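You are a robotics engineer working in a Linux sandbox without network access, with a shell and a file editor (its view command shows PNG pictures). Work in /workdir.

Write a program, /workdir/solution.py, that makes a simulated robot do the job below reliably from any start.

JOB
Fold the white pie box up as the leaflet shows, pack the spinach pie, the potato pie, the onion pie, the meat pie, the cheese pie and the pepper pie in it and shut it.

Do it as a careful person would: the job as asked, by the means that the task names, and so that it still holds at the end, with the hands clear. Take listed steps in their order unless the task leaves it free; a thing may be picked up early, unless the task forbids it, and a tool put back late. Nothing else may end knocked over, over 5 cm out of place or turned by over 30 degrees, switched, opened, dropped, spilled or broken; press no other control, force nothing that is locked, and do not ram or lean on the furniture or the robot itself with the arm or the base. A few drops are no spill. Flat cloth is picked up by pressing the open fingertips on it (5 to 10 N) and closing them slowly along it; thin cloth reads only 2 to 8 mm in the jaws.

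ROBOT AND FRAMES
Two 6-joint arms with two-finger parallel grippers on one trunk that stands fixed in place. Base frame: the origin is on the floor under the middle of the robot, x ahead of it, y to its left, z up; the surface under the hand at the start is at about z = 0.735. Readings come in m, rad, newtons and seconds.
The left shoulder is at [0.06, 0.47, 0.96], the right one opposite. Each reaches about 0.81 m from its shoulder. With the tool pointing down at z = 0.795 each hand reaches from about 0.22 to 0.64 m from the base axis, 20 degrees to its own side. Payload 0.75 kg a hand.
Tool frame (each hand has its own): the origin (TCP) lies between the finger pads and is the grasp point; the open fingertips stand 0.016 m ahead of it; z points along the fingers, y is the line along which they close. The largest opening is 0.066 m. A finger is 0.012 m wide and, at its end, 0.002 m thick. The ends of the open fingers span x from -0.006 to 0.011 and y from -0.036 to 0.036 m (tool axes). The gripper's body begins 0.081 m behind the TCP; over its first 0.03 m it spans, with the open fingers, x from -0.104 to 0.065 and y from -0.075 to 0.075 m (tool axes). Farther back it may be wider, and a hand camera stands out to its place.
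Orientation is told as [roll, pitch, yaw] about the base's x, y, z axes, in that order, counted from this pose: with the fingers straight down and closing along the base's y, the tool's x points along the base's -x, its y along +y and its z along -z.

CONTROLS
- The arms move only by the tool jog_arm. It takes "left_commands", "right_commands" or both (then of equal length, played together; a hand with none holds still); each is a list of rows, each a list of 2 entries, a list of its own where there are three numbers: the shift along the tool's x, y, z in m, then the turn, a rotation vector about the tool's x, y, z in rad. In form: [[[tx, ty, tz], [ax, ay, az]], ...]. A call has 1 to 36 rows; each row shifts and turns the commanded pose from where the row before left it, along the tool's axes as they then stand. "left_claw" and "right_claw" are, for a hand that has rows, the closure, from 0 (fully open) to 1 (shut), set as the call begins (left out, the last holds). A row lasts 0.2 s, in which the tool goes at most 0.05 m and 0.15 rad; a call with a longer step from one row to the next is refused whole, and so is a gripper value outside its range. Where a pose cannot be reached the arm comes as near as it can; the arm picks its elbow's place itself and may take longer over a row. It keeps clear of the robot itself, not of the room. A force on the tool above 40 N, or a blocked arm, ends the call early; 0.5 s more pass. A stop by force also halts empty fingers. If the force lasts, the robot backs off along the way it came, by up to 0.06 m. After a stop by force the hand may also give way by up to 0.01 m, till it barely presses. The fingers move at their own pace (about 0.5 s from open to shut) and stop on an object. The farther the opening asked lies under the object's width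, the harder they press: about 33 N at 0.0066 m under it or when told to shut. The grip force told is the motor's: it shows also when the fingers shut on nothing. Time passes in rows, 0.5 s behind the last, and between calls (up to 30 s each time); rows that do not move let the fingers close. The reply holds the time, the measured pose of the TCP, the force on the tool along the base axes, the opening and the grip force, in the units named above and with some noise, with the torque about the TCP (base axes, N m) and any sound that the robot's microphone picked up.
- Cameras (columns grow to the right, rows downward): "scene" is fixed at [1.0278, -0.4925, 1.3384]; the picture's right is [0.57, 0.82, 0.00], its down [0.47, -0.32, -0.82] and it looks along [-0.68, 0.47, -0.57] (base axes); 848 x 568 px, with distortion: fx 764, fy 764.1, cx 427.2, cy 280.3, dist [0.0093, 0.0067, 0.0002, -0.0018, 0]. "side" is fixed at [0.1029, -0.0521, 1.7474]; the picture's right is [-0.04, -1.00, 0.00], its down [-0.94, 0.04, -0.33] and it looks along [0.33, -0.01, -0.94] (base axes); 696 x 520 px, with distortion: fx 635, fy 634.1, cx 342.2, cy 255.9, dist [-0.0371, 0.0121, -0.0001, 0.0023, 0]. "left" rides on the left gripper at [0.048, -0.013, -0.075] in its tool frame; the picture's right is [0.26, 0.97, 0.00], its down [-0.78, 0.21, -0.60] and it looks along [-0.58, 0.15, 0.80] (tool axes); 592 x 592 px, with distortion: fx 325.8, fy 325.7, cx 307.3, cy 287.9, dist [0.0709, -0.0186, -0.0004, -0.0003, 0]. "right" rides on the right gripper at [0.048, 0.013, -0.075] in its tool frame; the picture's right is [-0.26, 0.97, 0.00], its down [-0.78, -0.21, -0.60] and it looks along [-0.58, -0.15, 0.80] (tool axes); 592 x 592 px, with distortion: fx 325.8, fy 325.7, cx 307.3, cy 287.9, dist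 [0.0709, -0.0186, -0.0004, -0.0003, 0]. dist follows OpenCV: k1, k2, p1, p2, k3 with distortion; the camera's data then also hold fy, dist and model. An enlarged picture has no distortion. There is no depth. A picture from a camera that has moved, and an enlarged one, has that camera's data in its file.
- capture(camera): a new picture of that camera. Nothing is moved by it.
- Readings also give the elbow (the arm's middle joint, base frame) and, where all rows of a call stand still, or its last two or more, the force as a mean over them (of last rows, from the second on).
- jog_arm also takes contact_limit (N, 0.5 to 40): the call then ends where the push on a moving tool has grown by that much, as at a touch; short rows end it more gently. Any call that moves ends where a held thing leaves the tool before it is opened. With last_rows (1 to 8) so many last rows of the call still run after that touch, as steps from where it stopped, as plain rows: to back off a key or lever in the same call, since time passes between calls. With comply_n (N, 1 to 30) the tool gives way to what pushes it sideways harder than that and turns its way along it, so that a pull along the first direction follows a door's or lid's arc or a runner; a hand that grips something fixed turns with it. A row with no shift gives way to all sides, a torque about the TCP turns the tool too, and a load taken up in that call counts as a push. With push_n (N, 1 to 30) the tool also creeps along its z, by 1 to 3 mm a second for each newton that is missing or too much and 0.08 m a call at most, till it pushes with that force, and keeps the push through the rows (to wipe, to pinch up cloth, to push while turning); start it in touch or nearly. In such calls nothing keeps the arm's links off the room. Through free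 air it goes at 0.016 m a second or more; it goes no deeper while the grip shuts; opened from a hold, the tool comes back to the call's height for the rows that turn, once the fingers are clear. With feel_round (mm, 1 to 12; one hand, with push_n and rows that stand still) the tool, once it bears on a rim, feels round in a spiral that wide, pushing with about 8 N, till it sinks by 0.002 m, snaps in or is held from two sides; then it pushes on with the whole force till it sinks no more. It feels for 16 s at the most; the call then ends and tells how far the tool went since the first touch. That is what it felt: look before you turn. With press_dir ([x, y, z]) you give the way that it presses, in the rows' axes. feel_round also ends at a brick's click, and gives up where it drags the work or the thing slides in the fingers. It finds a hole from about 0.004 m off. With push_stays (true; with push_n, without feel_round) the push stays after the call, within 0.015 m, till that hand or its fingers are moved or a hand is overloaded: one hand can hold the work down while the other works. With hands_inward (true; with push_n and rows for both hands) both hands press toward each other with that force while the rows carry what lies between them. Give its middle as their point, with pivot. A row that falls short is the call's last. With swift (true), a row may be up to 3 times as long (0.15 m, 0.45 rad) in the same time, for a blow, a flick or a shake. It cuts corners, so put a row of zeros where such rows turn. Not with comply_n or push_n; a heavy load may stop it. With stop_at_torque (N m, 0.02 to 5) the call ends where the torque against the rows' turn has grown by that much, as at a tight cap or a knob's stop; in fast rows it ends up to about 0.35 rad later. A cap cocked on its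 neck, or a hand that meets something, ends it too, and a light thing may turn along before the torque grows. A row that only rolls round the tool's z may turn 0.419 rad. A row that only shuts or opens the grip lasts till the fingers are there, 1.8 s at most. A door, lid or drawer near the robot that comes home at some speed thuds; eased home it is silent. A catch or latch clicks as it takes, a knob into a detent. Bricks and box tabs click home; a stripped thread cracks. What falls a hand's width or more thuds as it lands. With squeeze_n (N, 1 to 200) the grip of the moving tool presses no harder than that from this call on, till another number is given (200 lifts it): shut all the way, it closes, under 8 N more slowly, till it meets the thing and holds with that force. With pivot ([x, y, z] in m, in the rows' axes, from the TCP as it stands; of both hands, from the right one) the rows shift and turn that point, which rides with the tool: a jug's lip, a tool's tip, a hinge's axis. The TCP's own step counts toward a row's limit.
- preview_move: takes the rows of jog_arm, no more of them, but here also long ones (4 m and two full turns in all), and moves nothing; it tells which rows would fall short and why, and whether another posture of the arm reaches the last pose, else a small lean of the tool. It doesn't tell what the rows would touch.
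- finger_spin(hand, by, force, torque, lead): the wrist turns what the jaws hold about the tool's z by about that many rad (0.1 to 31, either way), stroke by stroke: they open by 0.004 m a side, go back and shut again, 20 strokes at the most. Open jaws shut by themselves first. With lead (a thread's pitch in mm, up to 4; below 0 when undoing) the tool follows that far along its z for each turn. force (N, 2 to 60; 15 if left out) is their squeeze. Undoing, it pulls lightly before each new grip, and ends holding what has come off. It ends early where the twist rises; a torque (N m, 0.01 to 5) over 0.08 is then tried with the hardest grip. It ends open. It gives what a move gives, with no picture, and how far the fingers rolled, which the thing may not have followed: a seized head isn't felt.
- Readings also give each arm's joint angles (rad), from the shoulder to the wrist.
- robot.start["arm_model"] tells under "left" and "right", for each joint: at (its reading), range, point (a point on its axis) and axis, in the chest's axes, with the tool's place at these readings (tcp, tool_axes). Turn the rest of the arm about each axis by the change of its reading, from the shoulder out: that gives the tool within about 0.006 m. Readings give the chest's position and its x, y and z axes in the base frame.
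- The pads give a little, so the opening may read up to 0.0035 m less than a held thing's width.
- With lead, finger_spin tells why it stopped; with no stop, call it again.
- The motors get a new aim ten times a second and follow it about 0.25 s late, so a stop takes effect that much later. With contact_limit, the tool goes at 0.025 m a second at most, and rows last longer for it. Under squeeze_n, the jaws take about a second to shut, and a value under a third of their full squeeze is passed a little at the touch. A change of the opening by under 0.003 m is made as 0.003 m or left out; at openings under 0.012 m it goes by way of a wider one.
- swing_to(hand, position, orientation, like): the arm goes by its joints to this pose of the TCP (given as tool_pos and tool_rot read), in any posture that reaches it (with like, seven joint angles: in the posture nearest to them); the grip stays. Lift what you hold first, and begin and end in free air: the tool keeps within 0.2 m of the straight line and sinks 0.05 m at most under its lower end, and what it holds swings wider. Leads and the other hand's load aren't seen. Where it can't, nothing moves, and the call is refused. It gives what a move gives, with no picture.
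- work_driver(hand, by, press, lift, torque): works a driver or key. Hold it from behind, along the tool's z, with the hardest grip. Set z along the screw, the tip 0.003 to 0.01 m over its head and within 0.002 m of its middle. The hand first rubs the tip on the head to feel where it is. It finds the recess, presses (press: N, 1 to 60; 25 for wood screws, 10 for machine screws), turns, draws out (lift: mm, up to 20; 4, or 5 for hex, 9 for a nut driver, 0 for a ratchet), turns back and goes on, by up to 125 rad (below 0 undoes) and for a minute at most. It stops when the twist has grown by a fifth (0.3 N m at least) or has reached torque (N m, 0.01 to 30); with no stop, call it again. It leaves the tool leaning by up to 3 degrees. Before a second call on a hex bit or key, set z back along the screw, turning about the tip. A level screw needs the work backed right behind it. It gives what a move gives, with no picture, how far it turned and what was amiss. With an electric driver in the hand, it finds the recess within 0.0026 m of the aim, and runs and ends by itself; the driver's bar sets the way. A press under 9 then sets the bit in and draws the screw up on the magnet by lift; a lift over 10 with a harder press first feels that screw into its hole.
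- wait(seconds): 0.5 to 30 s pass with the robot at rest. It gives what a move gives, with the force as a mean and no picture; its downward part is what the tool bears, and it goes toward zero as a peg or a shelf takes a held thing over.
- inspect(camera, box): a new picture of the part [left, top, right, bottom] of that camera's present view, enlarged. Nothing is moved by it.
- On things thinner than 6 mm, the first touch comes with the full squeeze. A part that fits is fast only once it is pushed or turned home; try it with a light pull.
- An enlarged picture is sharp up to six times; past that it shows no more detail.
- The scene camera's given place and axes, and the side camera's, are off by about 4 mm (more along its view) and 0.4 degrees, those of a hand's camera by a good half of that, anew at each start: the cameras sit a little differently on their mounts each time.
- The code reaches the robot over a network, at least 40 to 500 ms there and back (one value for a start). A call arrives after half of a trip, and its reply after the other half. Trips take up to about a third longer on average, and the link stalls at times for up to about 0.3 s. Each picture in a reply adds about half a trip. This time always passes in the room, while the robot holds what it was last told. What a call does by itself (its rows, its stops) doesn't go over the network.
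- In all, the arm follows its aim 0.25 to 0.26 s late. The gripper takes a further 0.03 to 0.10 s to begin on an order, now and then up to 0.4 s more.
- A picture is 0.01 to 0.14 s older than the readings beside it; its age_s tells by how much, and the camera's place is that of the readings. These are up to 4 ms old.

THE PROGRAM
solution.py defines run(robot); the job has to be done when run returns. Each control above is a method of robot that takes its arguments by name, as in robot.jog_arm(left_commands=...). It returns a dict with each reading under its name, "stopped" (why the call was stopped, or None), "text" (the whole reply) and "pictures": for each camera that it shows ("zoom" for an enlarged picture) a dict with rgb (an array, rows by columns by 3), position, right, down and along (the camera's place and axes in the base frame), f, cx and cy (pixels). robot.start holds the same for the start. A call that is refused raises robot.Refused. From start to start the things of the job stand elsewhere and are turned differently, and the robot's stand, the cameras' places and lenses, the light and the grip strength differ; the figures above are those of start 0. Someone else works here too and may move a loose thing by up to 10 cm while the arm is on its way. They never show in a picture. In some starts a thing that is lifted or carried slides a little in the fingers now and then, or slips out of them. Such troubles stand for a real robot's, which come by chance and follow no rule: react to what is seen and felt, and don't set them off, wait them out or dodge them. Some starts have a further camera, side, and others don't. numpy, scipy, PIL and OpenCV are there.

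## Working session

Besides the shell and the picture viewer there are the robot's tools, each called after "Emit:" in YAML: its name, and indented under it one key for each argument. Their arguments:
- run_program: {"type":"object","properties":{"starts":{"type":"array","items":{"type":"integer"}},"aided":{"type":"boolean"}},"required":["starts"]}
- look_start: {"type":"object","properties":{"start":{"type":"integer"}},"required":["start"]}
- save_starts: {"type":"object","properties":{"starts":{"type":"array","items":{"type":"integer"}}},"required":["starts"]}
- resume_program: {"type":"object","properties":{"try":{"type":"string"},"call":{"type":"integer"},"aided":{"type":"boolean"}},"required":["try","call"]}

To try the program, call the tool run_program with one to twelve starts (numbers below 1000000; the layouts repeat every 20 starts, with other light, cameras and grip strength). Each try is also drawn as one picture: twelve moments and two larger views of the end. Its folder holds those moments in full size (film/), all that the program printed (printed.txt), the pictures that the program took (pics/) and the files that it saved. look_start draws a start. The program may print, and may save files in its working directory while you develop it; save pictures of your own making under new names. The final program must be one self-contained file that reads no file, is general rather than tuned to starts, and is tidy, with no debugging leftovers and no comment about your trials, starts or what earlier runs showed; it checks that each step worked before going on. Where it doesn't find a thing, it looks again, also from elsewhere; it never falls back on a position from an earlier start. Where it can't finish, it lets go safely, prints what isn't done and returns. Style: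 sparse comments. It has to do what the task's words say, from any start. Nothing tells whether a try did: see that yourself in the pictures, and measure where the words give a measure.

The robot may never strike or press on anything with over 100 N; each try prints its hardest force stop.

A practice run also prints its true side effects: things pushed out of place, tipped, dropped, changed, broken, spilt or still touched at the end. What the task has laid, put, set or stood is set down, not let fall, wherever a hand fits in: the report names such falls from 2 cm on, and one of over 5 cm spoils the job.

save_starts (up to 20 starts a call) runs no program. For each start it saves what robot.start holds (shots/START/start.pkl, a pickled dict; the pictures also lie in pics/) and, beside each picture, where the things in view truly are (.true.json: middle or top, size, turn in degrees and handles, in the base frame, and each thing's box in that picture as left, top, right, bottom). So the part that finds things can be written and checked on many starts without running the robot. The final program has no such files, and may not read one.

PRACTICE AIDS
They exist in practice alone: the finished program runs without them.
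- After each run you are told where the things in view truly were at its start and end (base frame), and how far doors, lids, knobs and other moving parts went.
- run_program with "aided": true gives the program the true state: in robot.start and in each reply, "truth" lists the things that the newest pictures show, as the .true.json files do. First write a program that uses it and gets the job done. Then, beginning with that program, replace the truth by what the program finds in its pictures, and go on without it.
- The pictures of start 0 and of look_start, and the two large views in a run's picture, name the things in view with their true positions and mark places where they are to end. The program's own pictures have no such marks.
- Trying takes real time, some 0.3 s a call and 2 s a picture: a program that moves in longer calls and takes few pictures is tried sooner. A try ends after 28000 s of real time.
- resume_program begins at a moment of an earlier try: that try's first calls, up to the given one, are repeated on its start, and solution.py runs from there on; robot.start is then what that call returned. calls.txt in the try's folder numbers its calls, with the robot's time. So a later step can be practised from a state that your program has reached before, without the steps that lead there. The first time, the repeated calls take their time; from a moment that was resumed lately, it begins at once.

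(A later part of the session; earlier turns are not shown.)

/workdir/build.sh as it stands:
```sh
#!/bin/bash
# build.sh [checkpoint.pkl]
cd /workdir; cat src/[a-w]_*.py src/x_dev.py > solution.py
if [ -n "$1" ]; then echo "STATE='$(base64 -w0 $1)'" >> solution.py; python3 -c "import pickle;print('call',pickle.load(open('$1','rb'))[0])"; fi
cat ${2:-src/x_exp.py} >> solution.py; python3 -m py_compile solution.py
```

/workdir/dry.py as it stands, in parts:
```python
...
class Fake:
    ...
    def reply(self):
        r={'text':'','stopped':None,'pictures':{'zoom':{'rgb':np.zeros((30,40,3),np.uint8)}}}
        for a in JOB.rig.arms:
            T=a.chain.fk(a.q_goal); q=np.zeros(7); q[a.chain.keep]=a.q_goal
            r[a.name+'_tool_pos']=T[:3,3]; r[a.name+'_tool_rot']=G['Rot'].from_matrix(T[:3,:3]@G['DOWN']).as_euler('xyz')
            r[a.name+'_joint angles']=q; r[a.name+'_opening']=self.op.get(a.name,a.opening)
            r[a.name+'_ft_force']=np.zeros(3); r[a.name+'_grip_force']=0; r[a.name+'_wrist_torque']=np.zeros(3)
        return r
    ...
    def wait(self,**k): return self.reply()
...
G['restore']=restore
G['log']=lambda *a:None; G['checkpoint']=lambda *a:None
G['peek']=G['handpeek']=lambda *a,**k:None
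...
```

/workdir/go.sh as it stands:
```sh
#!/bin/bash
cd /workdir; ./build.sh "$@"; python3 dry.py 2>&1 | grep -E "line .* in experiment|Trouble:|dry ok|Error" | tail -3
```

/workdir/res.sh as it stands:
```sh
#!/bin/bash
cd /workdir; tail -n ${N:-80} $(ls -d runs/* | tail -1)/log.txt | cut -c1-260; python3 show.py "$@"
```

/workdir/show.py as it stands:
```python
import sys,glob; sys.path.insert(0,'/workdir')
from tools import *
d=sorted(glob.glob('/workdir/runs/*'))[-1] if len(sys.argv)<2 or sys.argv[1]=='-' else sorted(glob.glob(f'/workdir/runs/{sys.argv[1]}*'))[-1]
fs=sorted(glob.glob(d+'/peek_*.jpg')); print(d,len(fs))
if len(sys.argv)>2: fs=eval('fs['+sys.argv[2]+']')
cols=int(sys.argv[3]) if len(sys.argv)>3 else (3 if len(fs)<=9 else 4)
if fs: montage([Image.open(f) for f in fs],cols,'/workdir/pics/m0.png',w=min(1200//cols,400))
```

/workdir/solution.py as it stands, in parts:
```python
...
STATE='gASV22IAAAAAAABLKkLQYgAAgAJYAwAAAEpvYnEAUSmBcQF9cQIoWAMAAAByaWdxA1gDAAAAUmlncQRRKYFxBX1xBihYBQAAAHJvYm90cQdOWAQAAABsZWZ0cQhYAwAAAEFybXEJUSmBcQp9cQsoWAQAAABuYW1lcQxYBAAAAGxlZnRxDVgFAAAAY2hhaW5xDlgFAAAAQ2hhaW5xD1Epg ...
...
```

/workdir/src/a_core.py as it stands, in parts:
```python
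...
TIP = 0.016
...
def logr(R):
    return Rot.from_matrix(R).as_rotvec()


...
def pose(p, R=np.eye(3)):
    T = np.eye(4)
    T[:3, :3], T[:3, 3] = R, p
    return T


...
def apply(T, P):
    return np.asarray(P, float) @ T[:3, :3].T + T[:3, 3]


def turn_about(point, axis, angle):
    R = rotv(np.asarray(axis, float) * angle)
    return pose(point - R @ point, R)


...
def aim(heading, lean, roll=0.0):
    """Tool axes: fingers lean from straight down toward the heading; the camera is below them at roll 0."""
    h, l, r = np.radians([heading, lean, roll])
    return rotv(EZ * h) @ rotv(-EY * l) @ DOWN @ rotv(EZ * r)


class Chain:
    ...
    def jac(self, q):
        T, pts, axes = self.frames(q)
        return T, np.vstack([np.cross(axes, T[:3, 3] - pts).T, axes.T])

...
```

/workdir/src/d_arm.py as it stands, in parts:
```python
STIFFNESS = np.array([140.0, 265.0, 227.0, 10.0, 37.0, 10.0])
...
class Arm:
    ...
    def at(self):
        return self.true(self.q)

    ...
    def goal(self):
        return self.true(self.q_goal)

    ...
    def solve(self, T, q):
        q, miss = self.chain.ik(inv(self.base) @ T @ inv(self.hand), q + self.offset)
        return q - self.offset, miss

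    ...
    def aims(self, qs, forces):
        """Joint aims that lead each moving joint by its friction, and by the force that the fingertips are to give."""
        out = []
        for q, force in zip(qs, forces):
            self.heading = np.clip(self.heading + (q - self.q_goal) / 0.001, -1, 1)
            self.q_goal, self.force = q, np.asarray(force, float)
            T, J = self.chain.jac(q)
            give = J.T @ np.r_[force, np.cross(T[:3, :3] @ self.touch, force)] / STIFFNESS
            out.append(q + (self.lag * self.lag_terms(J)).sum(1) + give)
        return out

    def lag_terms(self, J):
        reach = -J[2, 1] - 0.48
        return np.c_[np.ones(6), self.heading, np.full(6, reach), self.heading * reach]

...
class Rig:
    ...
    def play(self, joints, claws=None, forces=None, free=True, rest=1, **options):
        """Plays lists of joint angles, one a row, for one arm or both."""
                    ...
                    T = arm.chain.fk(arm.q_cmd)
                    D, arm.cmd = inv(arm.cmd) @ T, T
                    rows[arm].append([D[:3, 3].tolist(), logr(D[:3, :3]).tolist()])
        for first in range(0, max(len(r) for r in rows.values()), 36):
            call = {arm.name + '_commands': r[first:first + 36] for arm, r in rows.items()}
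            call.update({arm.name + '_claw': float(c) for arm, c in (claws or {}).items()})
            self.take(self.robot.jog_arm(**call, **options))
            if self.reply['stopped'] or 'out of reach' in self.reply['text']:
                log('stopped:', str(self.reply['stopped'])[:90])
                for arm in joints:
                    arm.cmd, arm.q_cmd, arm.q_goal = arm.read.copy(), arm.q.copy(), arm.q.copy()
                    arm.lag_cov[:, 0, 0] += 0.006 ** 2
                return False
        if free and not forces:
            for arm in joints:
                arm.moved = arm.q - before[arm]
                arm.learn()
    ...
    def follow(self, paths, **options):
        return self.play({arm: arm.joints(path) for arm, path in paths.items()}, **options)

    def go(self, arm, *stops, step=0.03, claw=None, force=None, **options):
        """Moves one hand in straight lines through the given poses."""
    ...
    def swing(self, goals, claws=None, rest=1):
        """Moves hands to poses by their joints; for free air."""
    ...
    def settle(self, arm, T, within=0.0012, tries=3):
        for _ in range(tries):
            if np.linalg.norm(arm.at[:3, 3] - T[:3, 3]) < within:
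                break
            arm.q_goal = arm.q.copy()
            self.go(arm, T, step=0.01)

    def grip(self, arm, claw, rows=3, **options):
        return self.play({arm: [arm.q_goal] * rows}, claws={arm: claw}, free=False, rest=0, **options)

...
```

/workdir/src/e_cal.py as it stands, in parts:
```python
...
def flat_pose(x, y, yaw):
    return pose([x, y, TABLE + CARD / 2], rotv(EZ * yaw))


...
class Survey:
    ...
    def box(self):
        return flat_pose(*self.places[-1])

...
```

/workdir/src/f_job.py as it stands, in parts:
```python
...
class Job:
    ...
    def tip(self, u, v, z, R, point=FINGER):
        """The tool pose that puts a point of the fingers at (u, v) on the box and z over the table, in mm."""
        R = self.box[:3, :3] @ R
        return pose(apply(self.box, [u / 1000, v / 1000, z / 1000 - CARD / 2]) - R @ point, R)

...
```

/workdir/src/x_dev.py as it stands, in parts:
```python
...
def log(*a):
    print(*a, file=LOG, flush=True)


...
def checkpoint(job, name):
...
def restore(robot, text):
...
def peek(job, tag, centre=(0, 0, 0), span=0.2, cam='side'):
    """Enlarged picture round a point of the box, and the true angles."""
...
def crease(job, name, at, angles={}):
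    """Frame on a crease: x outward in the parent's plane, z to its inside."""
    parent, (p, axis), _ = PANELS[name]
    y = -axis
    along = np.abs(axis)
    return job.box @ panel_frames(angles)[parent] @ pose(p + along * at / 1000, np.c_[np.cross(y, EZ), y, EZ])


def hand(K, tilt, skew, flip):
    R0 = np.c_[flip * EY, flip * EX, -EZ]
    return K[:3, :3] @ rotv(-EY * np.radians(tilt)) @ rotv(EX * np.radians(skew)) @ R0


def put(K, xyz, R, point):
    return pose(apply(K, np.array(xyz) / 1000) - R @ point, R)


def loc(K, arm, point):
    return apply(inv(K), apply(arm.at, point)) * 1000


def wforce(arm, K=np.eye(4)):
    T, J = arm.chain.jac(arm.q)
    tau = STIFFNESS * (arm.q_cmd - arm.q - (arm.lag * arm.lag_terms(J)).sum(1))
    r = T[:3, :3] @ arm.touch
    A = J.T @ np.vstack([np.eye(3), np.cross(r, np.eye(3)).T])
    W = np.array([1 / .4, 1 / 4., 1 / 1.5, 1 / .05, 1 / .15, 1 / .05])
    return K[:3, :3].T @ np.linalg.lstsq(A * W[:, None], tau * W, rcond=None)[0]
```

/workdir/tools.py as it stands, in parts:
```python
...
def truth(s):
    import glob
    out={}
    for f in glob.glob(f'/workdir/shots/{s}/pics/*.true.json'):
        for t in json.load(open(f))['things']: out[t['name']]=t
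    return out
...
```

```bash
cd /workdir; python3 - <<'EOF'
s=open('src/d_arm.py').read()
s=s.replace("""            out.append(q + (self.lag * self.lag_terms(J)).sum(1) + give)""","""            if force[2] < -1:
                self.heading[1:3] = np.sign(give[1:3])
            out.append(q + (self.lag * self.lag_terms(J)).sum(1) + give)""")
open('src/d_arm.py','w').write(s)
EOF
cat > src/x_exp.py <<'EOF'


def experiment(robot):
    job=restore(robot,STATE); rig=job.rig; H=job.left; W=job.right
    name=('side',-1); C=(-100,-20,20)
    KH=crease(job,name,15); KW=crease(job,name,-75)
    fh,fw=-1,1
    RH=lambda t: hand(KH,t,30,fh)
    RW=lambda t: hand(KW,t,-42,fw)
    inner=lambda: np.array([0.0079,-fh*(H.opening/2+0.0015),TIP])
    outer=lambda: np.array([0.0079,fh*H.opening/2,TIP])
    low=np.array([0.0079,fw*0.033,TIP])
    def st(tag): log(tag,'in',loc(KH,H,inner()),'out',loc(KH,H,outer()),round(H.opening*1000,1),rig.reply['left_grip_force'],rig.reply['left_ft_force'][2],'| W',loc(KW,W,low),wforce(W,KW))
    see=lambda tag: (st(tag),peek(job,tag,C,0.13,'side'))
    F=np.array([0,0,-11.]); H.touch=inner(); W.touch=low
    def sq(n): rig.play({H:[H.q_goal]*4},claws={H:1},forces={H:F},squeeze_n=n)
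    def tilt(a,point=inner,force=F):
        G=H.goal; P=apply(G,point())
        rig.follow({H:[turn_about(P,-KH[:3,1],np.radians(t))@G for t in np.linspace(0,a,int(abs(a)/1.5)+2)[1:]]},forces={H:force})
    TH=put(KH,(50,0,6),RH(-5),outer()); TW=put(KW,(52,0,6),RW(-12),low)
    rig.swing({H:pose([0,0,.04])@TH,W:pose([0,0,.05])@TW},claws={H:0,W:0})
    rig.go(H,TH,step=0.01); rig.settle(H,TH); rig.go(W,TW,step=0.01); rig.settle(W,TW); st('over')
    rig.go(W,put(KW,(52,0,-1),RW(-12),low),step=0.002,force=[0,0,0])
    rig.go(H,put(KH,(50,0,-2.5),RH(-5),outer()),step=0.002,force=[0,0,0]); st('touch')
    rig.go(H,put(KH,(37,0,-2.5),RH(-5),outer()),step=0.002,force=[0,0,0]); st('push')
    tilt(1.5,outer,np.zeros(3)); H.touch=0.8*inner()+0.2*outer()
    rig.play({H:[H.q_goal]*4},forces={H:[F*k for k in (.25,.5,.75,1)]}); st('press')
    sq(10); st('s10'); H.touch=inner(); tilt(7); see('t')
    checkpoint(job,'a')
    rig.go(W,put(KW,(41,0,-1),RW(-12),low),step=0.002,force=-KW[:3,0]*4); see('under')
    checkpoint(job,'b')
    last=7
    for th in (14,22,32,45,60,80,100,115):
        path=[];fs=[]
        for t in np.linspace(last,th,int((th-last)/2.5)+2)[1:]:
            a=np.radians(t); n=min(t/23,1)*10
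            path.append(put(KW,(42*np.cos(a)+1.5*np.sin(a),0,43*np.sin(a)-1.5*np.cos(a)-5.5),RW(-12),low))
            fs.append(KW[:3,:3]@(n*np.array([-np.sin(a),0,np.cos(a)])-5*np.array([np.cos(a),0,np.sin(a)])*(t<50)))
        rig.follow({W:path},forces={W:fs}); see(f'a{th}'); last=th
        if th==22: rig.play({H:[H.q_goal]*2},claws={H:0},forces={H:F*1.5})
    rig.go(W,put(KW,(30,0,45),RW(-12),low),step=0.01); see('off')
EOF
./go.sh runs/007_start13/ck_cal.pkl
```

```text
call 31
dry ok 21 calls 145 rows {'left': [array([ 0.41, -0.14,  1.7 ,  0.03,  0.33, -1.53]), array([ 0.91,  0.7 ,  2.03,  0.95,  1.24, -0.32])], 'right': [array([ 0.5 , -0.12,  1.88,  0.1 ,  0.27, -2.96]), array([ 0.9 ,  0.62,  2.07,  2.27,  1.21, -0.38])]}
```

Emit:
resume_program:
  try: "007_start13"
  call: 31
  aided: true

```text
start 13: the program ran to its end; ended at 115 s after 35 calls; force stops 0; side effects: pie box is still touched; picture: runs/029_start13/film.png
truly, at the start (base frame, m): white pie box middle [0.437, 0.024, 0.736], turned -1.0 degrees; spinach pie middle [0.407, -0.229, 0.75], turned -99.0 degrees; white pie box inside top [0.437, 0.026, 0.738], turned -1.0 degrees; potato pie middle [0.487, -0.234, 0.75], turned -90.0 degrees; onion pie middle [0.567, -0.239, 0.75], turned -81.0 degrees; meat pie middle [0.406, -0.31, 0.75], turned -99.0 degrees; cheese pie middle [0.486, -0.314, 0.75], turned -90.0 degrees; pepper pie middle [0.566, -0.319, 0.75], turned -81.0 degrees; pierced wind cover middle [0.432, -0.455, 0.77], turned -90.0 degrees; baking tray middle [0.488, -0.274, 0.739], turned -93.0 degrees; bowl grommet middle [0.337, -0.45, 0.755], turned -90.0 degrees; brass shaft sleeve middle [0.332, -0.53, 0.775], turned -90.0 degrees;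 clay pipe bowl middle [0.412, -0.555, 0.772], turned -90.0 degrees; white pie box inner wall middle [0.433, -0.143, 0.736], turned to 0.0 degrees (shut 90.0, open 0.0); white pie box left side middle [0.323, 0.027, 0.736], turned to 0.0 degrees (shut 90.0, open 0.0); white pie box wall top middle [0.433, -0.119, 0.736], turned to 0.0 degrees (shut 90.0, open 0.0)
truly, at the end (base frame, m): white pie box middle [0.448, 0.033, 0.736], turned 1.0 degrees; spinach pie middle [0.407, -0.229, 0.75], turned -99.0 degrees; white pie box inside top [0.448, 0.034, 0.738], turned 1.0 degrees; potato pie middle [0.487, -0.234, 0.75], turned -90.0 degrees; onion pie middle [0.567, -0.239, 0.75], turned -81.0 degrees; meat pie middle [0.406, -0.31, 0.75], turned -99.0 degrees; cheese pie middle [0.486, -0.314, 0.75], turned -90.0 degrees; pepper pie middle [0.566, -0.319, 0.75], turned -81.0 degrees; white pie box left side middle [0.335, 0.031, 0.737], turned to 0.4 degrees (shut 90.0, open 0.0); white pie box left front ear middle [0.337, -0.089, 0.737], turned to 0.0 degrees (shut 90.0, open 0.0); white pie box left back ear middle [0.334, 0.149, 0.737], turned to 0.0 degrees (shut 90.0, open 0.0); white pie box front wall middle [0.45, -0.086, 0.737], turned to 0.0 degrees (shut 90.0, open 0.0); white pie box wall top middle [0.45, -0.111, 0.737], turned to -0.0 degrees (shut 90.0, open 0.0); white pie box inner wall middle [0.451, -0.135, 0.737], turned to -0.0 degrees (shut 90.0, open 0.0); white pie box back wall middle [0.446, 0.151, 0.737], turned to 0.0 degrees (shut 90.0, open 0.0); white pie box left lid wing middle [0.341, 0.265, 0.737], turned to 0.0 degrees (shut 90.0, open 0.0)
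truly, parts that move: white pie box inner wall turns from 90 (shut) to 0 (open) degrees: 0 at the start, 0 to 0 on the way, -0 at the end; white pie box left side turns from 90 (shut) to 0 (open) degrees: 0 at the start, 0 to 7 on the way, 0.4 at the end; white pie box wall top turns from 90 (shut) to 0 (open) degrees: 0 at the start, 0 to 0 on the way, -0 at the end; white pie box left lid wing turns from 90 (shut) to 0 (open) degrees: 0 at the start, 0 to 0 on the way, 0 at the end; white pie box lid flap turns from 90 (shut) to 0 (open) degrees: 0 at the start, 0 to 0 on the way, 0 at the end; white pie box lid turns from 90 (shut) to 0 (open) degrees: 0 at the start, 0 to 0 on the way, 0 at the end; white pie box left front ear turns from 90 (shut) to 0 (open) degrees: -0 at the start, -0 to -0 on the way, 0 at the end; white pie box left back ear turns from 90 (shut) to 0 (open) degrees: 0 at the start, 0 to 0 on the way, 0 at the end
```

```bash
cd /workdir; ./res.sh
```

```text
over in [-17.8   0.2  13.4] out [49.5  0.1  7.5] 66.1 0.0 -5.0 | W [51.  -0.3  5.2] [ 0.3 -0.4 -0.9]
touch in [-18.6   1.7   6.1] out [48.7  1.5 -0. ] 66.1 0.0 8.6 | W [51.3 -0.1  0.6] [-2.2 -5.1 -6. ]
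push in [-22.9   4.9   5. ] out [44.5  4.1 -0. ] 66.1 0.5 9.9 | W [50.7 -0.9  0.6] [-1.3 -2.7 -2.9]
press in [-24.9   3.6   2.6] out [42.4  4.3 -0.1] 65.8 0.0 13.3 | W [50.8 -1.2  0.7] [-2.1 -4.5 -5.6]
s10 in [-16.4   4.1   2. ] out [41.8  3.7 -0.4] 56.8 8.2 14.6 | W [50.7 -1.4  0.6] [-2.1 -4.8 -6.4]
t in [-15.2   0.9   2.1] out [40.9 -1.   5.4] 54.8 8.3 15.1 | W [50.7 -1.4  0.6] [-2.1 -4.8 -6.4]
@ 45 t [0.438, 0.027, 0.736] -2.0 0 {'left side': 7.0}
CHECKPOINT a 45
under in [-16.4  -0.3   2. ] out [38.9 -2.   5.2] 53.9 9.5 18.0 | W [38.  -0.2  0.7] [-0.9  3.5  2.9]
@ 47 under [0.44, 0.029, 0.736] -1.0 0 {'left side': 6.6}
CHECKPOINT b 47
a14 in [-18.   -1.9   2. ] out [35.  -3.1  5.1] 51.6 7.9 15.4 | W [26.6  0.7 11.2] [-2.7 -6.7 -7.4]
@ 49 a14 [0.445, 0.033, 0.736] 1.0 0 {'left side': 6.3}
a22 in [-18.1  -2.    2. ] out [34.9 -3.2  5.1] 51.6 9.3 16.6 | W [18.7 -3.3 24.1] [-2.4 -5.8 -6.8]
@ 51 a22 [0.445, 0.033, 0.736] 1.0 0 {'left side': 6.2}
a32 in [-21.6  -1.2   2. ] out [44.7 -4.3  5.7] 65.0 0.0 21.2 | W [11.8 -1.2 29.9] [-3.3 -7.8 -9.5]
@ 54 a32 [0.448, 0.032, 0.736] 1.0 0 {}
a45 in [-21.6  -1.3   1.9] out [44.7 -4.4  5.5] 65.0 0.1 22.0 | W [ 4.8  2.2 34.5] [2.7 2.9 1.4]
@ 56 a45 [0.448, 0.032, 0.736] 1.0 0 {}
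a60 in [-21.7  -1.3   1.9] out [44.6 -4.4  5.5] 65.0 0.0 23.0 | W [-2.3  0.1 44. ] [ 0.4 -1.5 -2.5]
@ 58 a60 [0.448, 0.033, 0.736] 1.0 0 {}
a80 in [-21.7  -1.3   1.9] out [44.6 -4.4  5.5] 65.0 0.0 21.8 | W [-16.7   5.3  43.1] [-2.6 -6.  -8.8]
@ 60 a80 [0.448, 0.033, 0.736] 1.0 0 {}
a100 in [-21.8  -1.4   1.9] out [44.5 -4.5  5.5] 65.0 0.1 22.8 | W [-31.4   9.9  42.4] [-3.1 -6.1 -8.4]
@ 62 a100 [0.448, 0.033, 0.736] 1.0 0 {}
a115 in [-21.8  -1.4   1.9] out [44.5 -4.5  5.5] 65.0 0.1 22.0 | W [-38.2  13.   30.6] [-1.  -2.1 -3.6]
@ 64 a115 [0.448, 0.033, 0.736] 1.0 0 {}
off in [-21.9  -1.5   1.9] out [44.4 -4.7  5.6] 65.0 0.1 22.6 | W [29.2  0.7 46.1] [-0.6 -2.6 -3.5]
@ 66 off [0.448, 0.033, 0.736] 1.0 0 {}
/workdir/runs/029_start13 11
```

```bash
cd /workdir; tail -4 runs/023_start13/log.txt | cut -c1-200; cat >> src/x_dev.py <<'EOF'


def wtorque(arm, K=np.eye(4)):
    """Moment that the wrist gives about its centre."""
    T, J = arm.chain.jac(arm.q)
    tau = STIFFNESS * (arm.q_cmd - arm.q - (arm.lag * arm.lag_terms(J)).sum(1))
    return (K[:3, :3].T @ np.linalg.solve(J[3:, 3:].T, tau[3:]) * 100).round()


def truebox(job):
    t = job.rig.robot.truth['']
    job.box = flat_pose(t['centre'][0], t['centre'][1], np.radians(t['yaw']))
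EOF
cat > src/x_exp.py <<'EOF'


def experiment(robot):
    job=restore(robot,STATE); rig=job.rig; W=job.right
    name=('side',-1); C=(-100,-60,20)
    rig.go(W,pose([0,0,.05])@W.goal,claw=0); peek(job,'up',C,0.13); truebox(job)
    K=crease(job,name,-122); fw=1
    mid=np.array([0.0079,0,TIP]); W.touch=mid
    def st(tag): log(tag,loc(K,W,mid),round(W.opening*1000,1),rig.reply['right_grip_force'],wtorque(W,K),(K[:3,:3].T@rig.reply['right_wrist_torque']*100).round(),np.degrees(logr(K[:3,:3].T@W.at[:3,:3]@T[:3,:3].T@K[:3,:3])))
    see=lambda tag: (st(tag),peek(job,tag,C,0.13,'side'))
    T=put(K,(22,0,4),hand(K,-3,-10,fw),mid)
    rig.swing({W:pose([0,0,.04])@T},claws={W:0.2}); rig.go(W,T,step=0.01); rig.settle(W,T); see('over')
    rig.grip(W,1,rows=5); see('grip')
    checkpoint(job,'a')
    last=0
    for th in (6,12,20,30,40,50,60):
        rig.follow({W:[turn_about(K[:3,3],-K[:3,1],np.radians(t))@T for t in np.linspace(last,th,5)[1:]]},forces={W:[0,0,0]}); see(f'a{th}'); last=th
    rig.grip(W,0.3); see('open')
EOF
./go.sh runs/023_start13/ck_a.pkl
```

```text
@ 57 w32 [0.435, 0.028, 0.737] 1.0 0 {'left front ear': 43.1}
open in [-108.8  -90.9    3.3] out [-109.2 -145.5   26.1] w 57.7 0.0 [-1.5, -6.6, 22.2]
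@ 59 open [0.435, 0.028, 0.737] 1.0 0 {'left front ear': 21.4}
CHECKPOINT a 59
call 59
    f=Fake(); G['experiment'](f); np.set_printoptions(precision=2); print('dry ok',f.n,'calls',f.rows,'rows',M)
  File "solution.py", line 811, in experiment
KeyError: ''
```

```bash
cd /workdir; sed -i "s/^G\['log'\]=lambda/G['truebox']=G['log']=lambda/" dry.py; ./go.sh runs/023_start13/ck_a.pkl
```

```text
call 59
dry ok 12 calls 69 rows {'right': [array([ 0.64,  0.51,  0.89, -0.41,  0.55, -1.06]), array([1.13, 1.18, 1.8 , 0.74, 1.77, 1.22])]}
```

Emit:
resume_program:
  try: "023_start13"
  call: 59
  aided: true

```text
start 13: the program ran to its end; ended at 129 s after 21 calls; force stops 0; side effects: pie box left front ear is still touched; picture: runs/030_start13/film.png
truly, at the start (base frame, m): white pie box middle [0.437, 0.024, 0.736], turned -1.0 degrees; spinach pie middle [0.407, -0.229, 0.75], turned -99.0 degrees; white pie box inside top [0.437, 0.026, 0.738], turned -1.0 degrees; potato pie middle [0.487, -0.234, 0.75], turned -90.0 degrees; onion pie middle [0.567, -0.239, 0.75], turned -81.0 degrees; meat pie middle [0.406, -0.31, 0.75], turned -99.0 degrees; cheese pie middle [0.486, -0.314, 0.75], turned -90.0 degrees; pepper pie middle [0.566, -0.319, 0.75], turned -81.0 degrees; pierced wind cover middle [0.432, -0.455, 0.77], turned -90.0 degrees; baking tray middle [0.488, -0.274, 0.739], turned -93.0 degrees; bowl grommet middle [0.337, -0.45, 0.755], turned -90.0 degrees; brass shaft sleeve middle [0.332, -0.53, 0.775], turned -90.0 degrees; clay pipe bowl middle [0.412, -0.555, 0.772], turned -90.0 degrees; white pie box inner wall middle [0.433, -0.143, 0.736], turned to 0.0 degrees (shut 90.0, open 0.0); white pie box left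 side middle [0.323, 0.027, 0.736], turned to 0.0 degrees (shut 90.0, open 0.0); white pie box wall top middle [0.433, -0.119, 0.736], turned to 0.0 degrees (shut 90.0, open 0.0)
truly, at the end (base frame, m): white pie box middle [0.438, 0.032, 0.737], turned 1.0 degrees; spinach pie middle [0.407, -0.229, 0.75], turned -99.0 degrees; white pie box inside top [0.438, 0.034, 0.738], turned 1.0 degrees; potato pie middle [0.487, -0.234, 0.75], turned -90.0 degrees; onion pie middle [0.567, -0.239, 0.75], turned -81.0 degrees; meat pie middle [0.406, -0.31, 0.75], turned -99.0 degrees; cheese pie middle [0.486, -0.314, 0.75], turned -90.0 degrees; pepper pie middle [0.566, -0.319, 0.75], turned -81.0 degrees; white pie box left front ear middle [0.342, -0.088, 0.76], turned to 21.1 degrees (shut 90.0, open 0.0); white pie box front wall middle [0.44, -0.086, 0.737], turned to 0.2 degrees (shut 90.0, open 0.0); white pie box wall top middle [0.441, -0.111, 0.737], turned to -0.0 degrees (shut 90.0, open 0.0); white pie box inner wall middle [0.441, -0.135, 0.737], turned to -0.0 degrees (shut 90.0, open 0.0); white pie box left side middle [0.333, 0.031, 0.754], turned to 49.3 degrees (shut 90.0, open 0.0); white pie box right front ear middle [0.553, -0.086, 0.737], turned to 0.1 degrees (shut 90.0, open 0.0); baking tray middle [0.488, -0.274, 0.739], turned -93.0 degrees; white pie box left back ear middle [0.331, 0.148, 0.754], turned to 0.0 degrees (shut 90.0, open 0.0)
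truly, parts that move: white pie box inner wall turns from 90 (shut) to 0 (open) degrees: 0 at the start, 0 to 0 on the way, -0 at the end; white pie box left side turns from 90 (shut) to 0 (open) degrees: 0 at the start, -0.2 to 49.3 on the way, 49.3 at the end; white pie box wall top turns from 90 (shut) to 0 (open) degrees: 0 at the start, 0 to 0 on the way, -0 at the end; white pie box left lid wing turns from 90 (shut) to 0 (open) degrees: 0 at the start, 0 to 0 on the way, 0 at the end; white pie box lid flap turns from 90 (shut) to 0 (open) degrees: 0 at the start, 0 to 0 on the way, 0 at the end; white pie box lid turns from 90 (shut) to 0 (open) degrees: 0 at the start, 0 to 0 on the way, 0 at the end; white pie box left front ear turns from 90 (shut) to 0 (open) degrees: -0 at the start, -0 to 43.1 on the way, 21.1 at the end; white pie box front wall turns from 90 (shut) to 0 (open) degrees: -0 at the start, -0 to 0.2 on the way, 0.2 at the end
EXC
```

```bash
cd /workdir; ./res.sh
```

```text
@ 61 up [0.435, 0.03, 0.737] 1.0 0 {'left front ear': 21.4}
over [22.   0.1  4.2] 52.5 0.0 [ 1.  4. -2.] [12. -2.  4.] [-0.1 -0.1  0. ]
@ 66 over [0.435, 0.03, 0.737] 1.0 0 {'left front ear': 21.4}
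grip [21.7  0.2  4. ] 36.2 33.1 [-0. -8.  2.] [ -2. -52.   5.] [0.  0.1 0.1]
@ 68 grip [0.436, 0.031, 0.737] 1.0 0 {'left front ear': 21.4}
CHECKPOINT a 68
a6 [19.7 -0.4  6.2] 36.2 32.9 [17. -5. -3.] [-17.  37.  -1.] [-0.3 -5.9 -0.1]
@ 70 a6 [0.438, 0.031, 0.737] 1.0 0 {'left front ear': 21.1, 'left side': 5.8}
a12 [18.6 -0.1  8.6] 36.2 32.8 [ 22. -24.   3.] [-15.  48. -10.] [ -0.3 -11.6   0.1]
@ 72 a12 [0.438, 0.031, 0.737] 1.0 0 {'left front ear': 21.1, 'left side': 11.3}
a20 [17.2 -1.1 11.8] 36.2 33.3 [11. -8.  2.] [ -8.  57. -16.] [ -0.4 -19.8  -0.1]
@ 74 a20 [0.438, 0.032, 0.737] 1.0 0 {'left front ear': 21.1, 'left side': 19.3}
a30 [15.  -2.  14.9] 36.2 32.7 [ 16. -25.  13.] [ -4.  61. -15.] [ -0.5 -29.6  -0.2]
@ 76 a30 [0.438, 0.032, 0.737] 1.0 0 {'left front ear': 21.1, 'left side': 29.2}
a40 [12.2 -2.3 17.1] 36.2 32.9 [ 5. -2.  5.] [ -5.  60. -14.] [ -0.5 -39.8  -0.1]
@ 78 a40 [0.439, 0.033, 0.737] 1.0 0 {'left front ear': 21.2, 'left side': 39.7}
a50 [ 8.8 -1.7 20. ] 36.2 33.3 [ 7. -4.  3.] [ -0.  54. -17.] [ -0.6 -49.7   0.1]
@ 80 a50 [0.438, 0.032, 0.737] 1.0 0 {'left front ear': 21.1, 'left side': 49.3}
Traceback (most recent call last):
  File "solution.py", line 743, in run
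    experiment(robot)
    ~~~~~~~~~~^^^^^^^
  File "solution.py", line 822, in experiment
    rig.follow({W:[turn_about(K[:3,3],-K[:3,1],np.radians(t))@T for t in np.linspace(last,th,5)[1:]]},forces={W:[0,0,0]}); see(f'a{th}'); last=th
    ~~~~~~~~~~^^^^^^^^^^^^^^^^^^^^^^^^^^^^^^^^^^^^^^^^^^^^^^^^^^^^^^^^^^^^^^^^^^^^^^^^^^^^^^^^^^^^^^^^^^^^^^^^^^^^^^^^^^^
  File "solution.py", line 496, in follow
    return self.play({arm: arm.joints(path) for arm, path in paths.items()}, **options)
                           ~~~~~~~~~~^^^^^^
  File "solution.py", line 410, in joints
    raise Trouble(f'the {self.name} hand cannot reach {T[:3, 3].round(3).tolist()} {q.round(2).tolist()}')
<run_path>.Trouble: the right hand cannot reach [0.352, -0.088, 0.767] [0.65, 1.22, 0.78, 0.73, 1.83, -0.96]

/workdir/runs/030_start13 9
```

```bash
cd /workdir; cat > src/x_exp.py <<'EOF'


def experiment(robot):
    job=restore(robot,STATE); rig=job.rig; W=job.right
    name=('side',-1); C=(-100,-60,20)
    rig.go(W,pose([0,0,.05])@W.goal,claw=0); peek(job,'up',C,0.13); truebox(job)
    K=crease(job,name,-120); fw=1
    mid=np.array([0.0079,0,TIP]); W.touch=mid
    def st(tag): log(tag,loc(K,W,mid),round(W.opening*1000,1),rig.reply['right_grip_force'],wtorque(W,K),np.degrees(logr(K[:3,:3].T@W.at[:3,:3]@T[:3,:3].T@K[:3,:3])))
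    see=lambda tag: (st(tag),peek(job,tag,C,0.13,'side'))
    def arc(a,b): rig.follow({W:[turn_about(K[:3,3],-K[:3,1],np.radians(t))@T for t in np.linspace(a,b,int(abs(b-a)/3)+2)[1:]]},forces={W:[0,0,0]})
    T=put(K,(22,0,5),hand(K,-8,-28,fw),mid)
    rig.swing({W:pose([0,0,.04])@T},claws={W:0.2}); rig.go(W,T,step=0.01); rig.settle(W,T); st('over')
    rig.grip(W,1,rows=5); st('grip')
    arc(0,68); see('a68')
    rig.grip(W,0.0); see('open')
    rig.go(W,W.goal@pose([0,0,-0.05])); see('off'); truebox(job)
    checkpoint(job,'a')
    K=crease(job,name,-20); th=65
    T=put(K,(8*np.cos(np.radians(th)),0,8*np.sin(np.radians(th))),hand(K,th-90,-20,fw),mid)
    rig.swing({W:T@pose([0,0,-.06])},claws={W:0.35}); rig.go(W,T,step=0.01); rig.settle(W,T); see('in')
    rig.grip(W,1,rows=5); see('shut')
    arc(0,20); see('85'); rig.grip(W,0.3); see('open'); rig.grip(W,1,rows=5); rig.robot.wait(seconds=20); see('held'); rig.grip(W,0.3); see('open')
    rig.grip(W,1,rows=5); arc(20,35); see('100'); arc(35,50); see('115'); rig.grip(W,0.1); see('open')
EOF
./go.sh runs/023_start13/ck_a.pkl
```

```text
call 59
dry ok 18 calls 142 rows {'right': [array([ 0.48,  0.42,  1.06, -0.73,  0.18, -1.85]), array([1.17, 1.08, 2.06, 1.17, 1.66, 1.22])]}
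```

Emit:
resume_program:
  try: "023_start13"
  call: 59
  aided: true

```text
start 13: the program ran to its end; ended at 178 s after 38 calls; force stops 1, the hardest at 59 N; side effects: none; picture: runs/031_start13/film.png
truly, at the start (base frame, m): white pie box middle [0.437, 0.024, 0.736], turned -1.0 degrees; spinach pie middle [0.407, -0.229, 0.75], turned -99.0 degrees; white pie box inside top [0.437, 0.026, 0.738], turned -1.0 degrees; potato pie middle [0.487, -0.234, 0.75], turned -90.0 degrees; onion pie middle [0.567, -0.239, 0.75], turned -81.0 degrees; meat pie middle [0.406, -0.31, 0.75], turned -99.0 degrees; cheese pie middle [0.486, -0.314, 0.75], turned -90.0 degrees; pepper pie middle [0.566, -0.319, 0.75], turned -81.0 degrees; pierced wind cover middle [0.432, -0.455, 0.77], turned -90.0 degrees; baking tray middle [0.488, -0.274, 0.739], turned -93.0 degrees; bowl grommet middle [0.337, -0.45, 0.755], turned -90.0 degrees; brass shaft sleeve middle [0.332, -0.53, 0.775], turned -90.0 degrees; clay pipe bowl middle [0.412, -0.555, 0.772], turned -90.0 degrees; white pie box inner wall middle [0.433, -0.143, 0.736], turned to 0.0 degrees (shut 90.0, open 0.0); white pie box left side middle [0.323, 0.027, 0.736], turned to 0.0 degrees (shut 90.0, open 0.0); white pie box wall top middle [0.433, -0.119, 0.736], turned to 0.0 degrees (shut 90.0, open 0.0)
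truly, at the end (base frame, m): white pie box middle [0.516, 0.085, 0.737], turned 8.0 degrees; spinach pie middle [0.407, -0.229, 0.75], turned -99.0 degrees; white pie box inside top [0.515, 0.087, 0.738], turned 8.0 degrees; potato pie middle [0.487, -0.234, 0.75], turned -90.0 degrees; onion pie middle [0.567, -0.239, 0.75], turned -81.0 degrees; meat pie middle [0.406, -0.31, 0.75], turned -99.0 degrees; cheese pie middle [0.486, -0.314, 0.75], turned -90.0 degrees; pepper pie middle [0.566, -0.319, 0.75], turned -81.0 degrees; white pie box left side middle [0.406, 0.071, 0.746], turned to 26.7 degrees (shut 90.0, open 0.0); white pie box left front ear middle [0.423, -0.048, 0.749], turned to 7.6 degrees (shut 90.0, open 0.0); white pie box left back ear middle [0.391, 0.187, 0.746], turned to 0.0 degrees (shut 90.0, open 0.0); white pie box front wall middle [0.531, -0.032, 0.737], turned to 0.2 degrees (shut 90.0, open 0.0); white pie box wall top middle [0.534, -0.057, 0.737], turned to 0.0 degrees (shut 90.0, open 0.0); white pie box inner wall middle [0.538, -0.081, 0.737], turned to 0.0 degrees (shut 90.0, open 0.0); white pie box back wall middle [0.5, 0.202, 0.737], turned to -0.0 degrees (shut 90.0, open 0.0); white pie box left lid wing middle [0.382, 0.304, 0.737], turned to 0.4 degrees (shut 90.0, open 0.0)
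truly, parts that move: white pie box inner wall turns from 90 (shut) to 0 (open) degrees: 0 at the start, -0.1 to 3.6 on the way, 0 at the end; white pie box left side turns from 90 (shut) to 0 (open) degrees: 0 at the start, -0.1 to 68.2 on the way, 26.7 at the end; white pie box wall top turns from 90 (shut) to 0 (open) degrees: 0 at the start, 0 to 1.6 on the way, 0 at the end; white pie box left front ear turns from 90 (shut) to 0 (open) degrees: 21.4 at the start, 7.4 to 21.4 on the way, 7.6 at the end; white pie box front wall turns from 90 (shut) to 0 (open) degrees: 0.2 at the start, -7.6 to 0.6 on the way, 0.2 at the end; white pie box right front ear turns from 90 (shut) to 0 (open) degrees: 0 at the start, 0 to 0.9 on the way, 0.9 at the end; white pie box left back ear turns from 90 (shut) to 0 (open) degrees: 0 at the start, 0 to 0.1 on the way, 0 at the end; white pie box right side turns from 90 (shut) to 0 (open) degrees: 0 at the start, 0 to 1.4 on the way, 1.2 at the end
```

```bash
cd /workdir; ./res.sh
```

```text
@ 61 up [0.435, 0.03, 0.737] 1.0 0 {'left front ear': 21.4}
over [22.   1.8  4.2] 52.5 0.1 [-195.   52.   34.] [ 0.5 -0.3 -0.4]
grip [23.4  2.1  3.5] 36.8 32.8 [-98.  26.  20.] [ 0.3 -0.4 -0.5]
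a68 [ 1.5 -6.4 30.5] 36.2 31.7 [24. 10. 11.] [ -1.9 -67.9   0.5]
@ 69 a68 [0.441, 0.042, 0.748] 2.0 1 {'left front ear': 14.7, 'front wall': -7.6, 'wall top': 1.6, 'left side': 64.7, 'inner wall': 3.6, 'right front ear': 0.9, 'right side': 1.4}
open [ 2.1 -6.9 32. ] 64.4 0.1 [39. 44. -8.] [ -2.5 -68.6   0.8]
@ 71 open [0.442, 0.043, 0.737] 1.0 0 {'left front ear': 17.7, 'left side': 29.8, 'right front ear': 0.9, 'right side': 1.3}
off [-35.6  16.7  48. ] 66.1 0.1 [14.  7.  3.] [ -2.6 -68.2   1.3]
@ 73 off [0.444, 0.043, 0.737] 2.0 0 {'left front ear': 17.7, 'left side': 29.8, 'right front ear': 0.9, 'right side': 1.3}
CHECKPOINT a 73
in [ 2.  -0.3  9.3] 43.2 0.8 [ 3. -7.  3.] [-0.4  0.  -0.3]
@ 79 in [0.454, 0.069, 0.737] 2.0 0 {'left front ear': 7.5, 'front wall': 0.6, 'left side': 22.1, 'right side': 1.2}
shut [-1.  -3.6 12.4] 9.6 33.1 [ 14. -17. -13.] [-0.3  1.1  1.1]
@ 81 shut [0.469, 0.068, 0.737] 0.0 0 {'left front ear': 7.5, 'front wall': 0.5, 'left side': 35.1, 'right side': 1.2}
85 [-11.2  -5.3  23.7] 4.9 33.0 [ 65. -17. -28.] [ -1.9 -18.1   0.7]
@ 83 85 [0.468, 0.069, 0.736] 0.0 0 {'left front ear': 7.5, 'front wall': 0.5, 'left side': 68.2, 'right side': 1.2}
stopped: None
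open [-14.1  -5.3  25.2] 46.1 0.1 [ 62.  35. -44.] [ -2.2 -17.7   1.2]
@ 85 open [0.477, 0.07, 0.736] 1.0 0 {'left front ear': 7.5, 'left side': 34.8, 'right side': 1.2}
held [-1.  -6.5  2.2] 0.0 24.7 [ 351. -122.  -37.] [ -3.4 -18.1   1.4]
@ 88 held [0.5, 0.081, 0.737] 5.0 0 {'left front ear': 7.6, 'left side': 25.9}
open [-10.8  -3.    2.6] 45.2 0.1 [ 388. -177.  -22.] [ -4.  -17.4   0.5]
@ 90 open [0.516, 0.085, 0.737] 8.0 0 {'left front ear': 7.6, 'left side': 26.7}
100 [ 1.7 -4.7 -0.8] 0.0 23.3 [ 312. -228.   82.] [ -3.2 -34.1   0.1]
@ 93 100 [0.516, 0.085, 0.737] 8.0 0 {'left front ear': 7.6, 'left side': 26.7}
115 [ 1.5 -4.7 -0.2] 0.0 23.9 [ 263. -265.  165.] [ -3.8 -49.5   0.3]
@ 95 115 [0.516, 0.085, 0.737] 8.0 0 {'left front ear': 7.6, 'left side': 26.7}
stopped: stopped in row 1 (right hand): the force on the tool passed its limit at 59 N (the reading
open [17.9 -7.5 10.9] 28.4 0.2 [40.  6.  2.] [ -2.6 -52.4   0.4]
@ 97 open [0.516, 0.085, 0.737] 8.0 0 {'left front ear': 7.6, 'left side': 26.7}
/workdir/runs/031_start13 13
```

View /workdir/pics/m0.png

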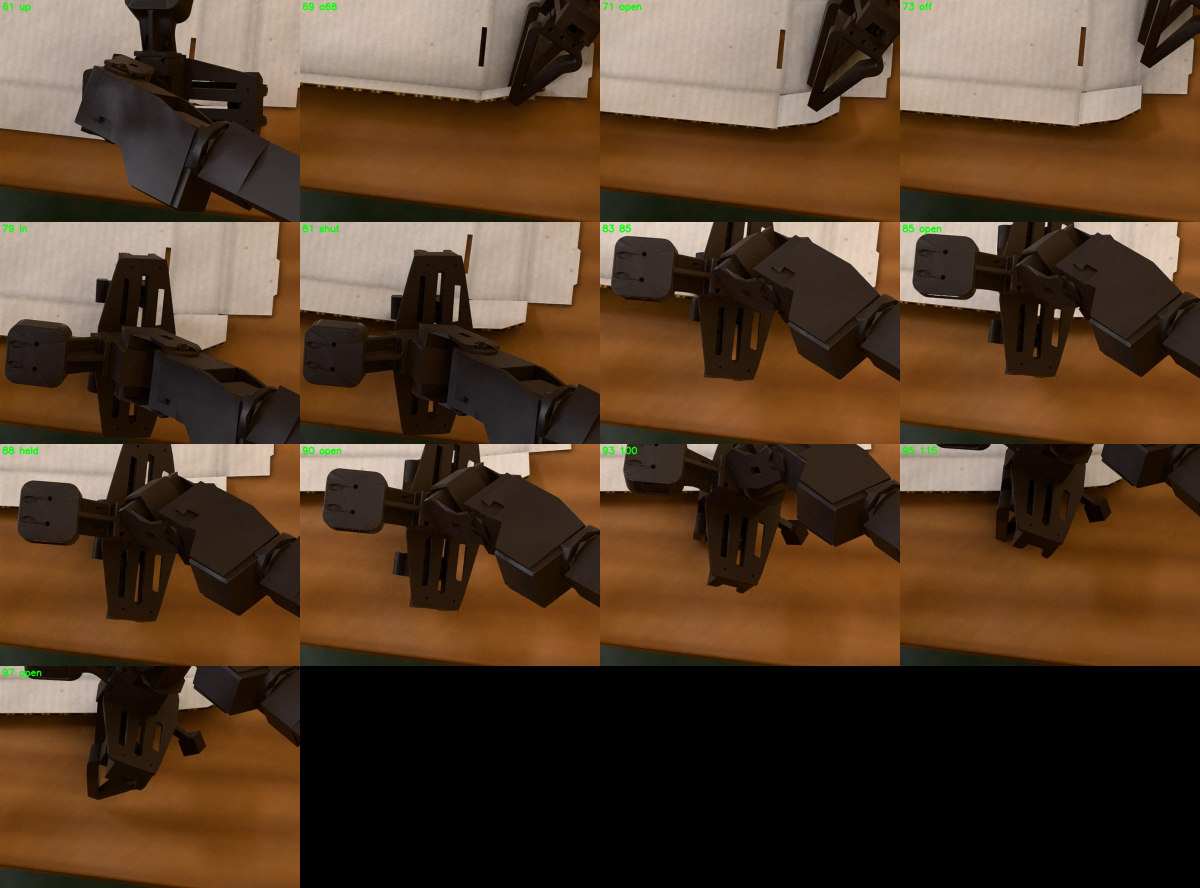

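```bash
cd /workdir; grep -n "" runs/031_start13/calls.txt | sed -n '84,86p' | cut -c1-400; python3 - <<'EOF'
s=open('src/d_arm.py').read()
s=s.replace("log('stopped:', str(self.reply['stopped'])[:90])","log('stopped:', str(self.reply['stopped'])[:90], self.reply['text'][:300])")
open('src/d_arm.py','w').write(s)
EOF
cat > src/x_exp.py <<'EOF'


def experiment(robot):
    job=restore(robot,STATE); rig=job.rig; W=job.right; H=job.left
    name=('ear',-1); C=(-110,-100,20)
    rig.go(W,pose([0,0,.06])@W.goal,claw=1); peek(job,'up',C,0.13); truebox(job)
    K=crease(job,name,-113)
    mid=np.array([0.0079,0,TIP]); W.touch=H.touch=mid
    R=job.box[:3,:3]@aim(75,50)
    see=lambda tag: peek(job,tag,C,0.08,'side')
    at=lambda t,r=42: put(K,(r*np.cos(np.radians(t))+4*np.sin(np.radians(t)),0,max(3,r*np.sin(np.radians(t))-4*np.cos(np.radians(t)))),R,mid)
    TH=job.tip(-70,-30,8,aim(-70,35),mid)
    rig.swing({W:pose([0,0,.07])@at(0,70),H:pose([0,0,.05])@TH},claws={H:1}); rig.go(H,TH); rig.go(H,job.tip(-70,-30,1,aim(-70,35),mid),step=.003)
    rig.play({H:[H.q_goal]*3},forces={H:[0,0,-10]})
    rig.go(W,at(0,70)); rig.go(W,at(10),step=.01); see('start'); checkpoint(job,'a')
    def arc(a,b): rig.follow({W:[at(t) for t in np.linspace(a,b,int(abs(b-a)/8)+2)[1:]]},forces={W:[0,0,0]})
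    for th,hold in ((30,0),(30,20),(60,0),(60,0),(60,20),(90,0),(90,20),(115,0),(115,20)):
        arc(10,th)
        if hold: rig.robot.wait(seconds=hold)
        see(f'{th} {hold}'); arc(th,10); see('off')
    rig.robot.wait(seconds=30); see('later')
EOF
./go.sh runs/023_start13/ck_a.pkl
```

```text
84:84 145.9 s jog_arm
85:85 146.0 s inspect
86:86 147.6 s jog_arm
call 59
dry ok 25 calls 229 rows {'right': [array([ 0.7 ,  0.32,  1.33, -0.4 ,  0.44, -3.02]), array([1.13, 0.79, 2.39, 2.5 , 1.35, 1.22])], 'left': [array([ 0.4 , -0.16,  1.65,  0.01,  0.24, -1.08]), array([ 0.93,  0.75,  2.03,  0.87,  1.25, -0.29])]}
```

Emit:
resume_program:
  try: "023_start13"
  call: 59
  aided: true

```text
start 13: the program ran to its end; ended at 285 s after 51 calls; force stops 0; side effects: pie box is still touched; picture: runs/032_start13/film.png
truly, at the start (base frame, m): white pie box middle [0.437, 0.024, 0.736], turned -1.0 degrees; spinach pie middle [0.407, -0.229, 0.75], turned -99.0 degrees; white pie box inside top [0.437, 0.026, 0.738], turned -1.0 degrees; potato pie middle [0.487, -0.234, 0.75], turned -90.0 degrees; onion pie middle [0.567, -0.239, 0.75], turned -81.0 degrees; meat pie middle [0.406, -0.31, 0.75], turned -99.0 degrees; cheese pie middle [0.486, -0.314, 0.75], turned -90.0 degrees; pepper pie middle [0.566, -0.319, 0.75], turned -81.0 degrees; pierced wind cover middle [0.432, -0.455, 0.77], turned -90.0 degrees; baking tray middle [0.488, -0.274, 0.739], turned -93.0 degrees; bowl grommet middle [0.337, -0.45, 0.755], turned -90.0 degrees; brass shaft sleeve middle [0.332, -0.53, 0.775], turned -90.0 degrees; clay pipe bowl middle [0.412, -0.555, 0.772], turned -90.0 degrees; white pie box inner wall middle [0.433, -0.143, 0.736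], turned to 0.0 degrees (shut 90.0, open 0.0); white pie box left side middle [0.323, 0.027, 0.736], turned to 0.0 degrees (shut 90.0, open 0.0); white pie box wall top middle [0.433, -0.119, 0.736], turned to 0.0 degrees (shut 90.0, open 0.0)
truly, at the end (base frame, m): white pie box middle [0.434, 0.025, 0.736], turned 1.0 degrees; spinach pie middle [0.407, -0.229, 0.75], turned -99.0 degrees; white pie box inside top [0.434, 0.027, 0.738], turned 1.0 degrees; potato pie middle [0.487, -0.234, 0.75], turned -90.0 degrees; onion pie middle [0.567, -0.239, 0.75], turned -81.0 degrees; meat pie middle [0.406, -0.31, 0.75], turned -99.0 degrees; cheese pie middle [0.486, -0.314, 0.75], turned -90.0 degrees; pepper pie middle [0.566, -0.319, 0.75], turned -81.0 degrees; white pie box left front ear middle [0.322, -0.08, 0.762], turned to 67.4 degrees (shut 90.0, open 0.0); white pie box left side middle [0.321, 0.024, 0.737], turned to 0.1 degrees (shut 90.0, open 0.0); white pie box wall top middle [0.436, -0.118, 0.737], turned to -0.0 degrees (shut 90.0, open 0.0); white pie box front wall middle [0.436, -0.093, 0.737], turned to 0.1 degrees (shut 90.0, open 0.0); white pie box inner wall middle [0.436, -0.142, 0.737], turned to -0.0 degrees (shut 90.0, open 0.0); white pie box left back ear middle [0.32, 0.142, 0.737], turned to 0.0 degrees (shut 90.0, open 0.0); white pie box back wall middle [0.433, 0.143, 0.736], turned to 0.0 degrees (shut 90.0, open 0.0); white pie box right side middle [0.547, 0.026, 0.737], turned to 0.0 degrees (shut 90.0, open 0.0)
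truly, parts that move: white pie box inner wall turns from 90 (shut) to 0 (open) degrees: 0 at the start, 0 to 0 on the way, -0 at the end; white pie box left side turns from 90 (shut) to 0 (open) degrees: 0 at the start, -0.1 to 0.2 on the way, 0.1 at the end; white pie box wall top turns from 90 (shut) to 0 (open) degrees: 0 at the start, 0 to 0 on the way, -0 at the end; white pie box left front ear turns from 90 (shut) to 0 (open) degrees: 21.4 at the start, 17.7 to 114.5 on the way, 67.4 at the end; white pie box front wall turns from 90 (shut) to 0 (open) degrees: 0.2 at the start, 0.1 to 0.2 on the way, 0.1 at the end; white pie box right front ear turns from 90 (shut) to 0 (open) degrees: 0 at the start, 0 to 0 on the way, 0 at the end; white pie box left back ear turns from 90 (shut) to 0 (open) degrees: 0 at the start, 0 to 0 on the way, 0 at the end; white pie box right side turns from 90 (shut) to 0 (open) degrees: 0 at the start, 0 to 0 on the way, 0 at the end
```

```bash
cd /workdir; ./res.sh
```

```text
@ 61 up [0.433, 0.022, 0.737] 1.0 0 {'left front ear': 20.8}
@ 68 start [0.434, 0.024, 0.736] 1.0 0 {'left front ear': 17.7}
CHECKPOINT a 68
@ 70 30 0 [0.435, 0.025, 0.736] 1.0 0 {'left front ear': 43.4}
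@ 72 off [0.435, 0.025, 0.736] 1.0 0 {'left front ear': 37.2}
@ 75 30 20 [0.435, 0.025, 0.736] 1.0 0 {'left front ear': 49.0}
@ 77 off [0.435, 0.025, 0.736] 1.0 0 {'left front ear': 36.1}
@ 79 60 0 [0.435, 0.025, 0.736] 1.0 0 {'left front ear': 68.9}
@ 81 off [0.435, 0.025, 0.736] 1.0 0 {'left front ear': 35.5}
@ 83 60 0 [0.435, 0.025, 0.736] 1.0 0 {'left front ear': 68.2}
@ 85 off [0.435, 0.025, 0.736] 1.0 0 {'left front ear': 35.2}
@ 88 60 20 [0.434, 0.025, 0.736] 1.0 0 {'left front ear': 73.2}
@ 90 off [0.434, 0.025, 0.736] 1.0 0 {'left front ear': 41.5}
@ 92 90 0 [0.434, 0.025, 0.736] 1.0 0 {'left front ear': 93.9}
@ 94 off [0.434, 0.025, 0.736] 1.0 0 {'left front ear': 47.2}
@ 97 90 20 [0.434, 0.025, 0.736] 1.0 0 {'left front ear': 95.3}
@ 99 off [0.434, 0.025, 0.736] 1.0 0 {'left front ear': 54.8}
@ 101 115 0 [0.434, 0.025, 0.736] 1.0 0 {'left front ear': 113.6}
@ 103 off [0.434, 0.025, 0.736] 1.0 0 {'left front ear': 60.4}
@ 106 115 20 [0.434, 0.025, 0.736] 1.0 0 {'left front ear': 114.5}
@ 108 off [0.434, 0.025, 0.736] 1.0 0 {'left front ear': 67.4}
@ 110 later [0.434, 0.025, 0.736] 1.0 0 {'left front ear': 67.4}
/workdir/runs/032_start13 21
```

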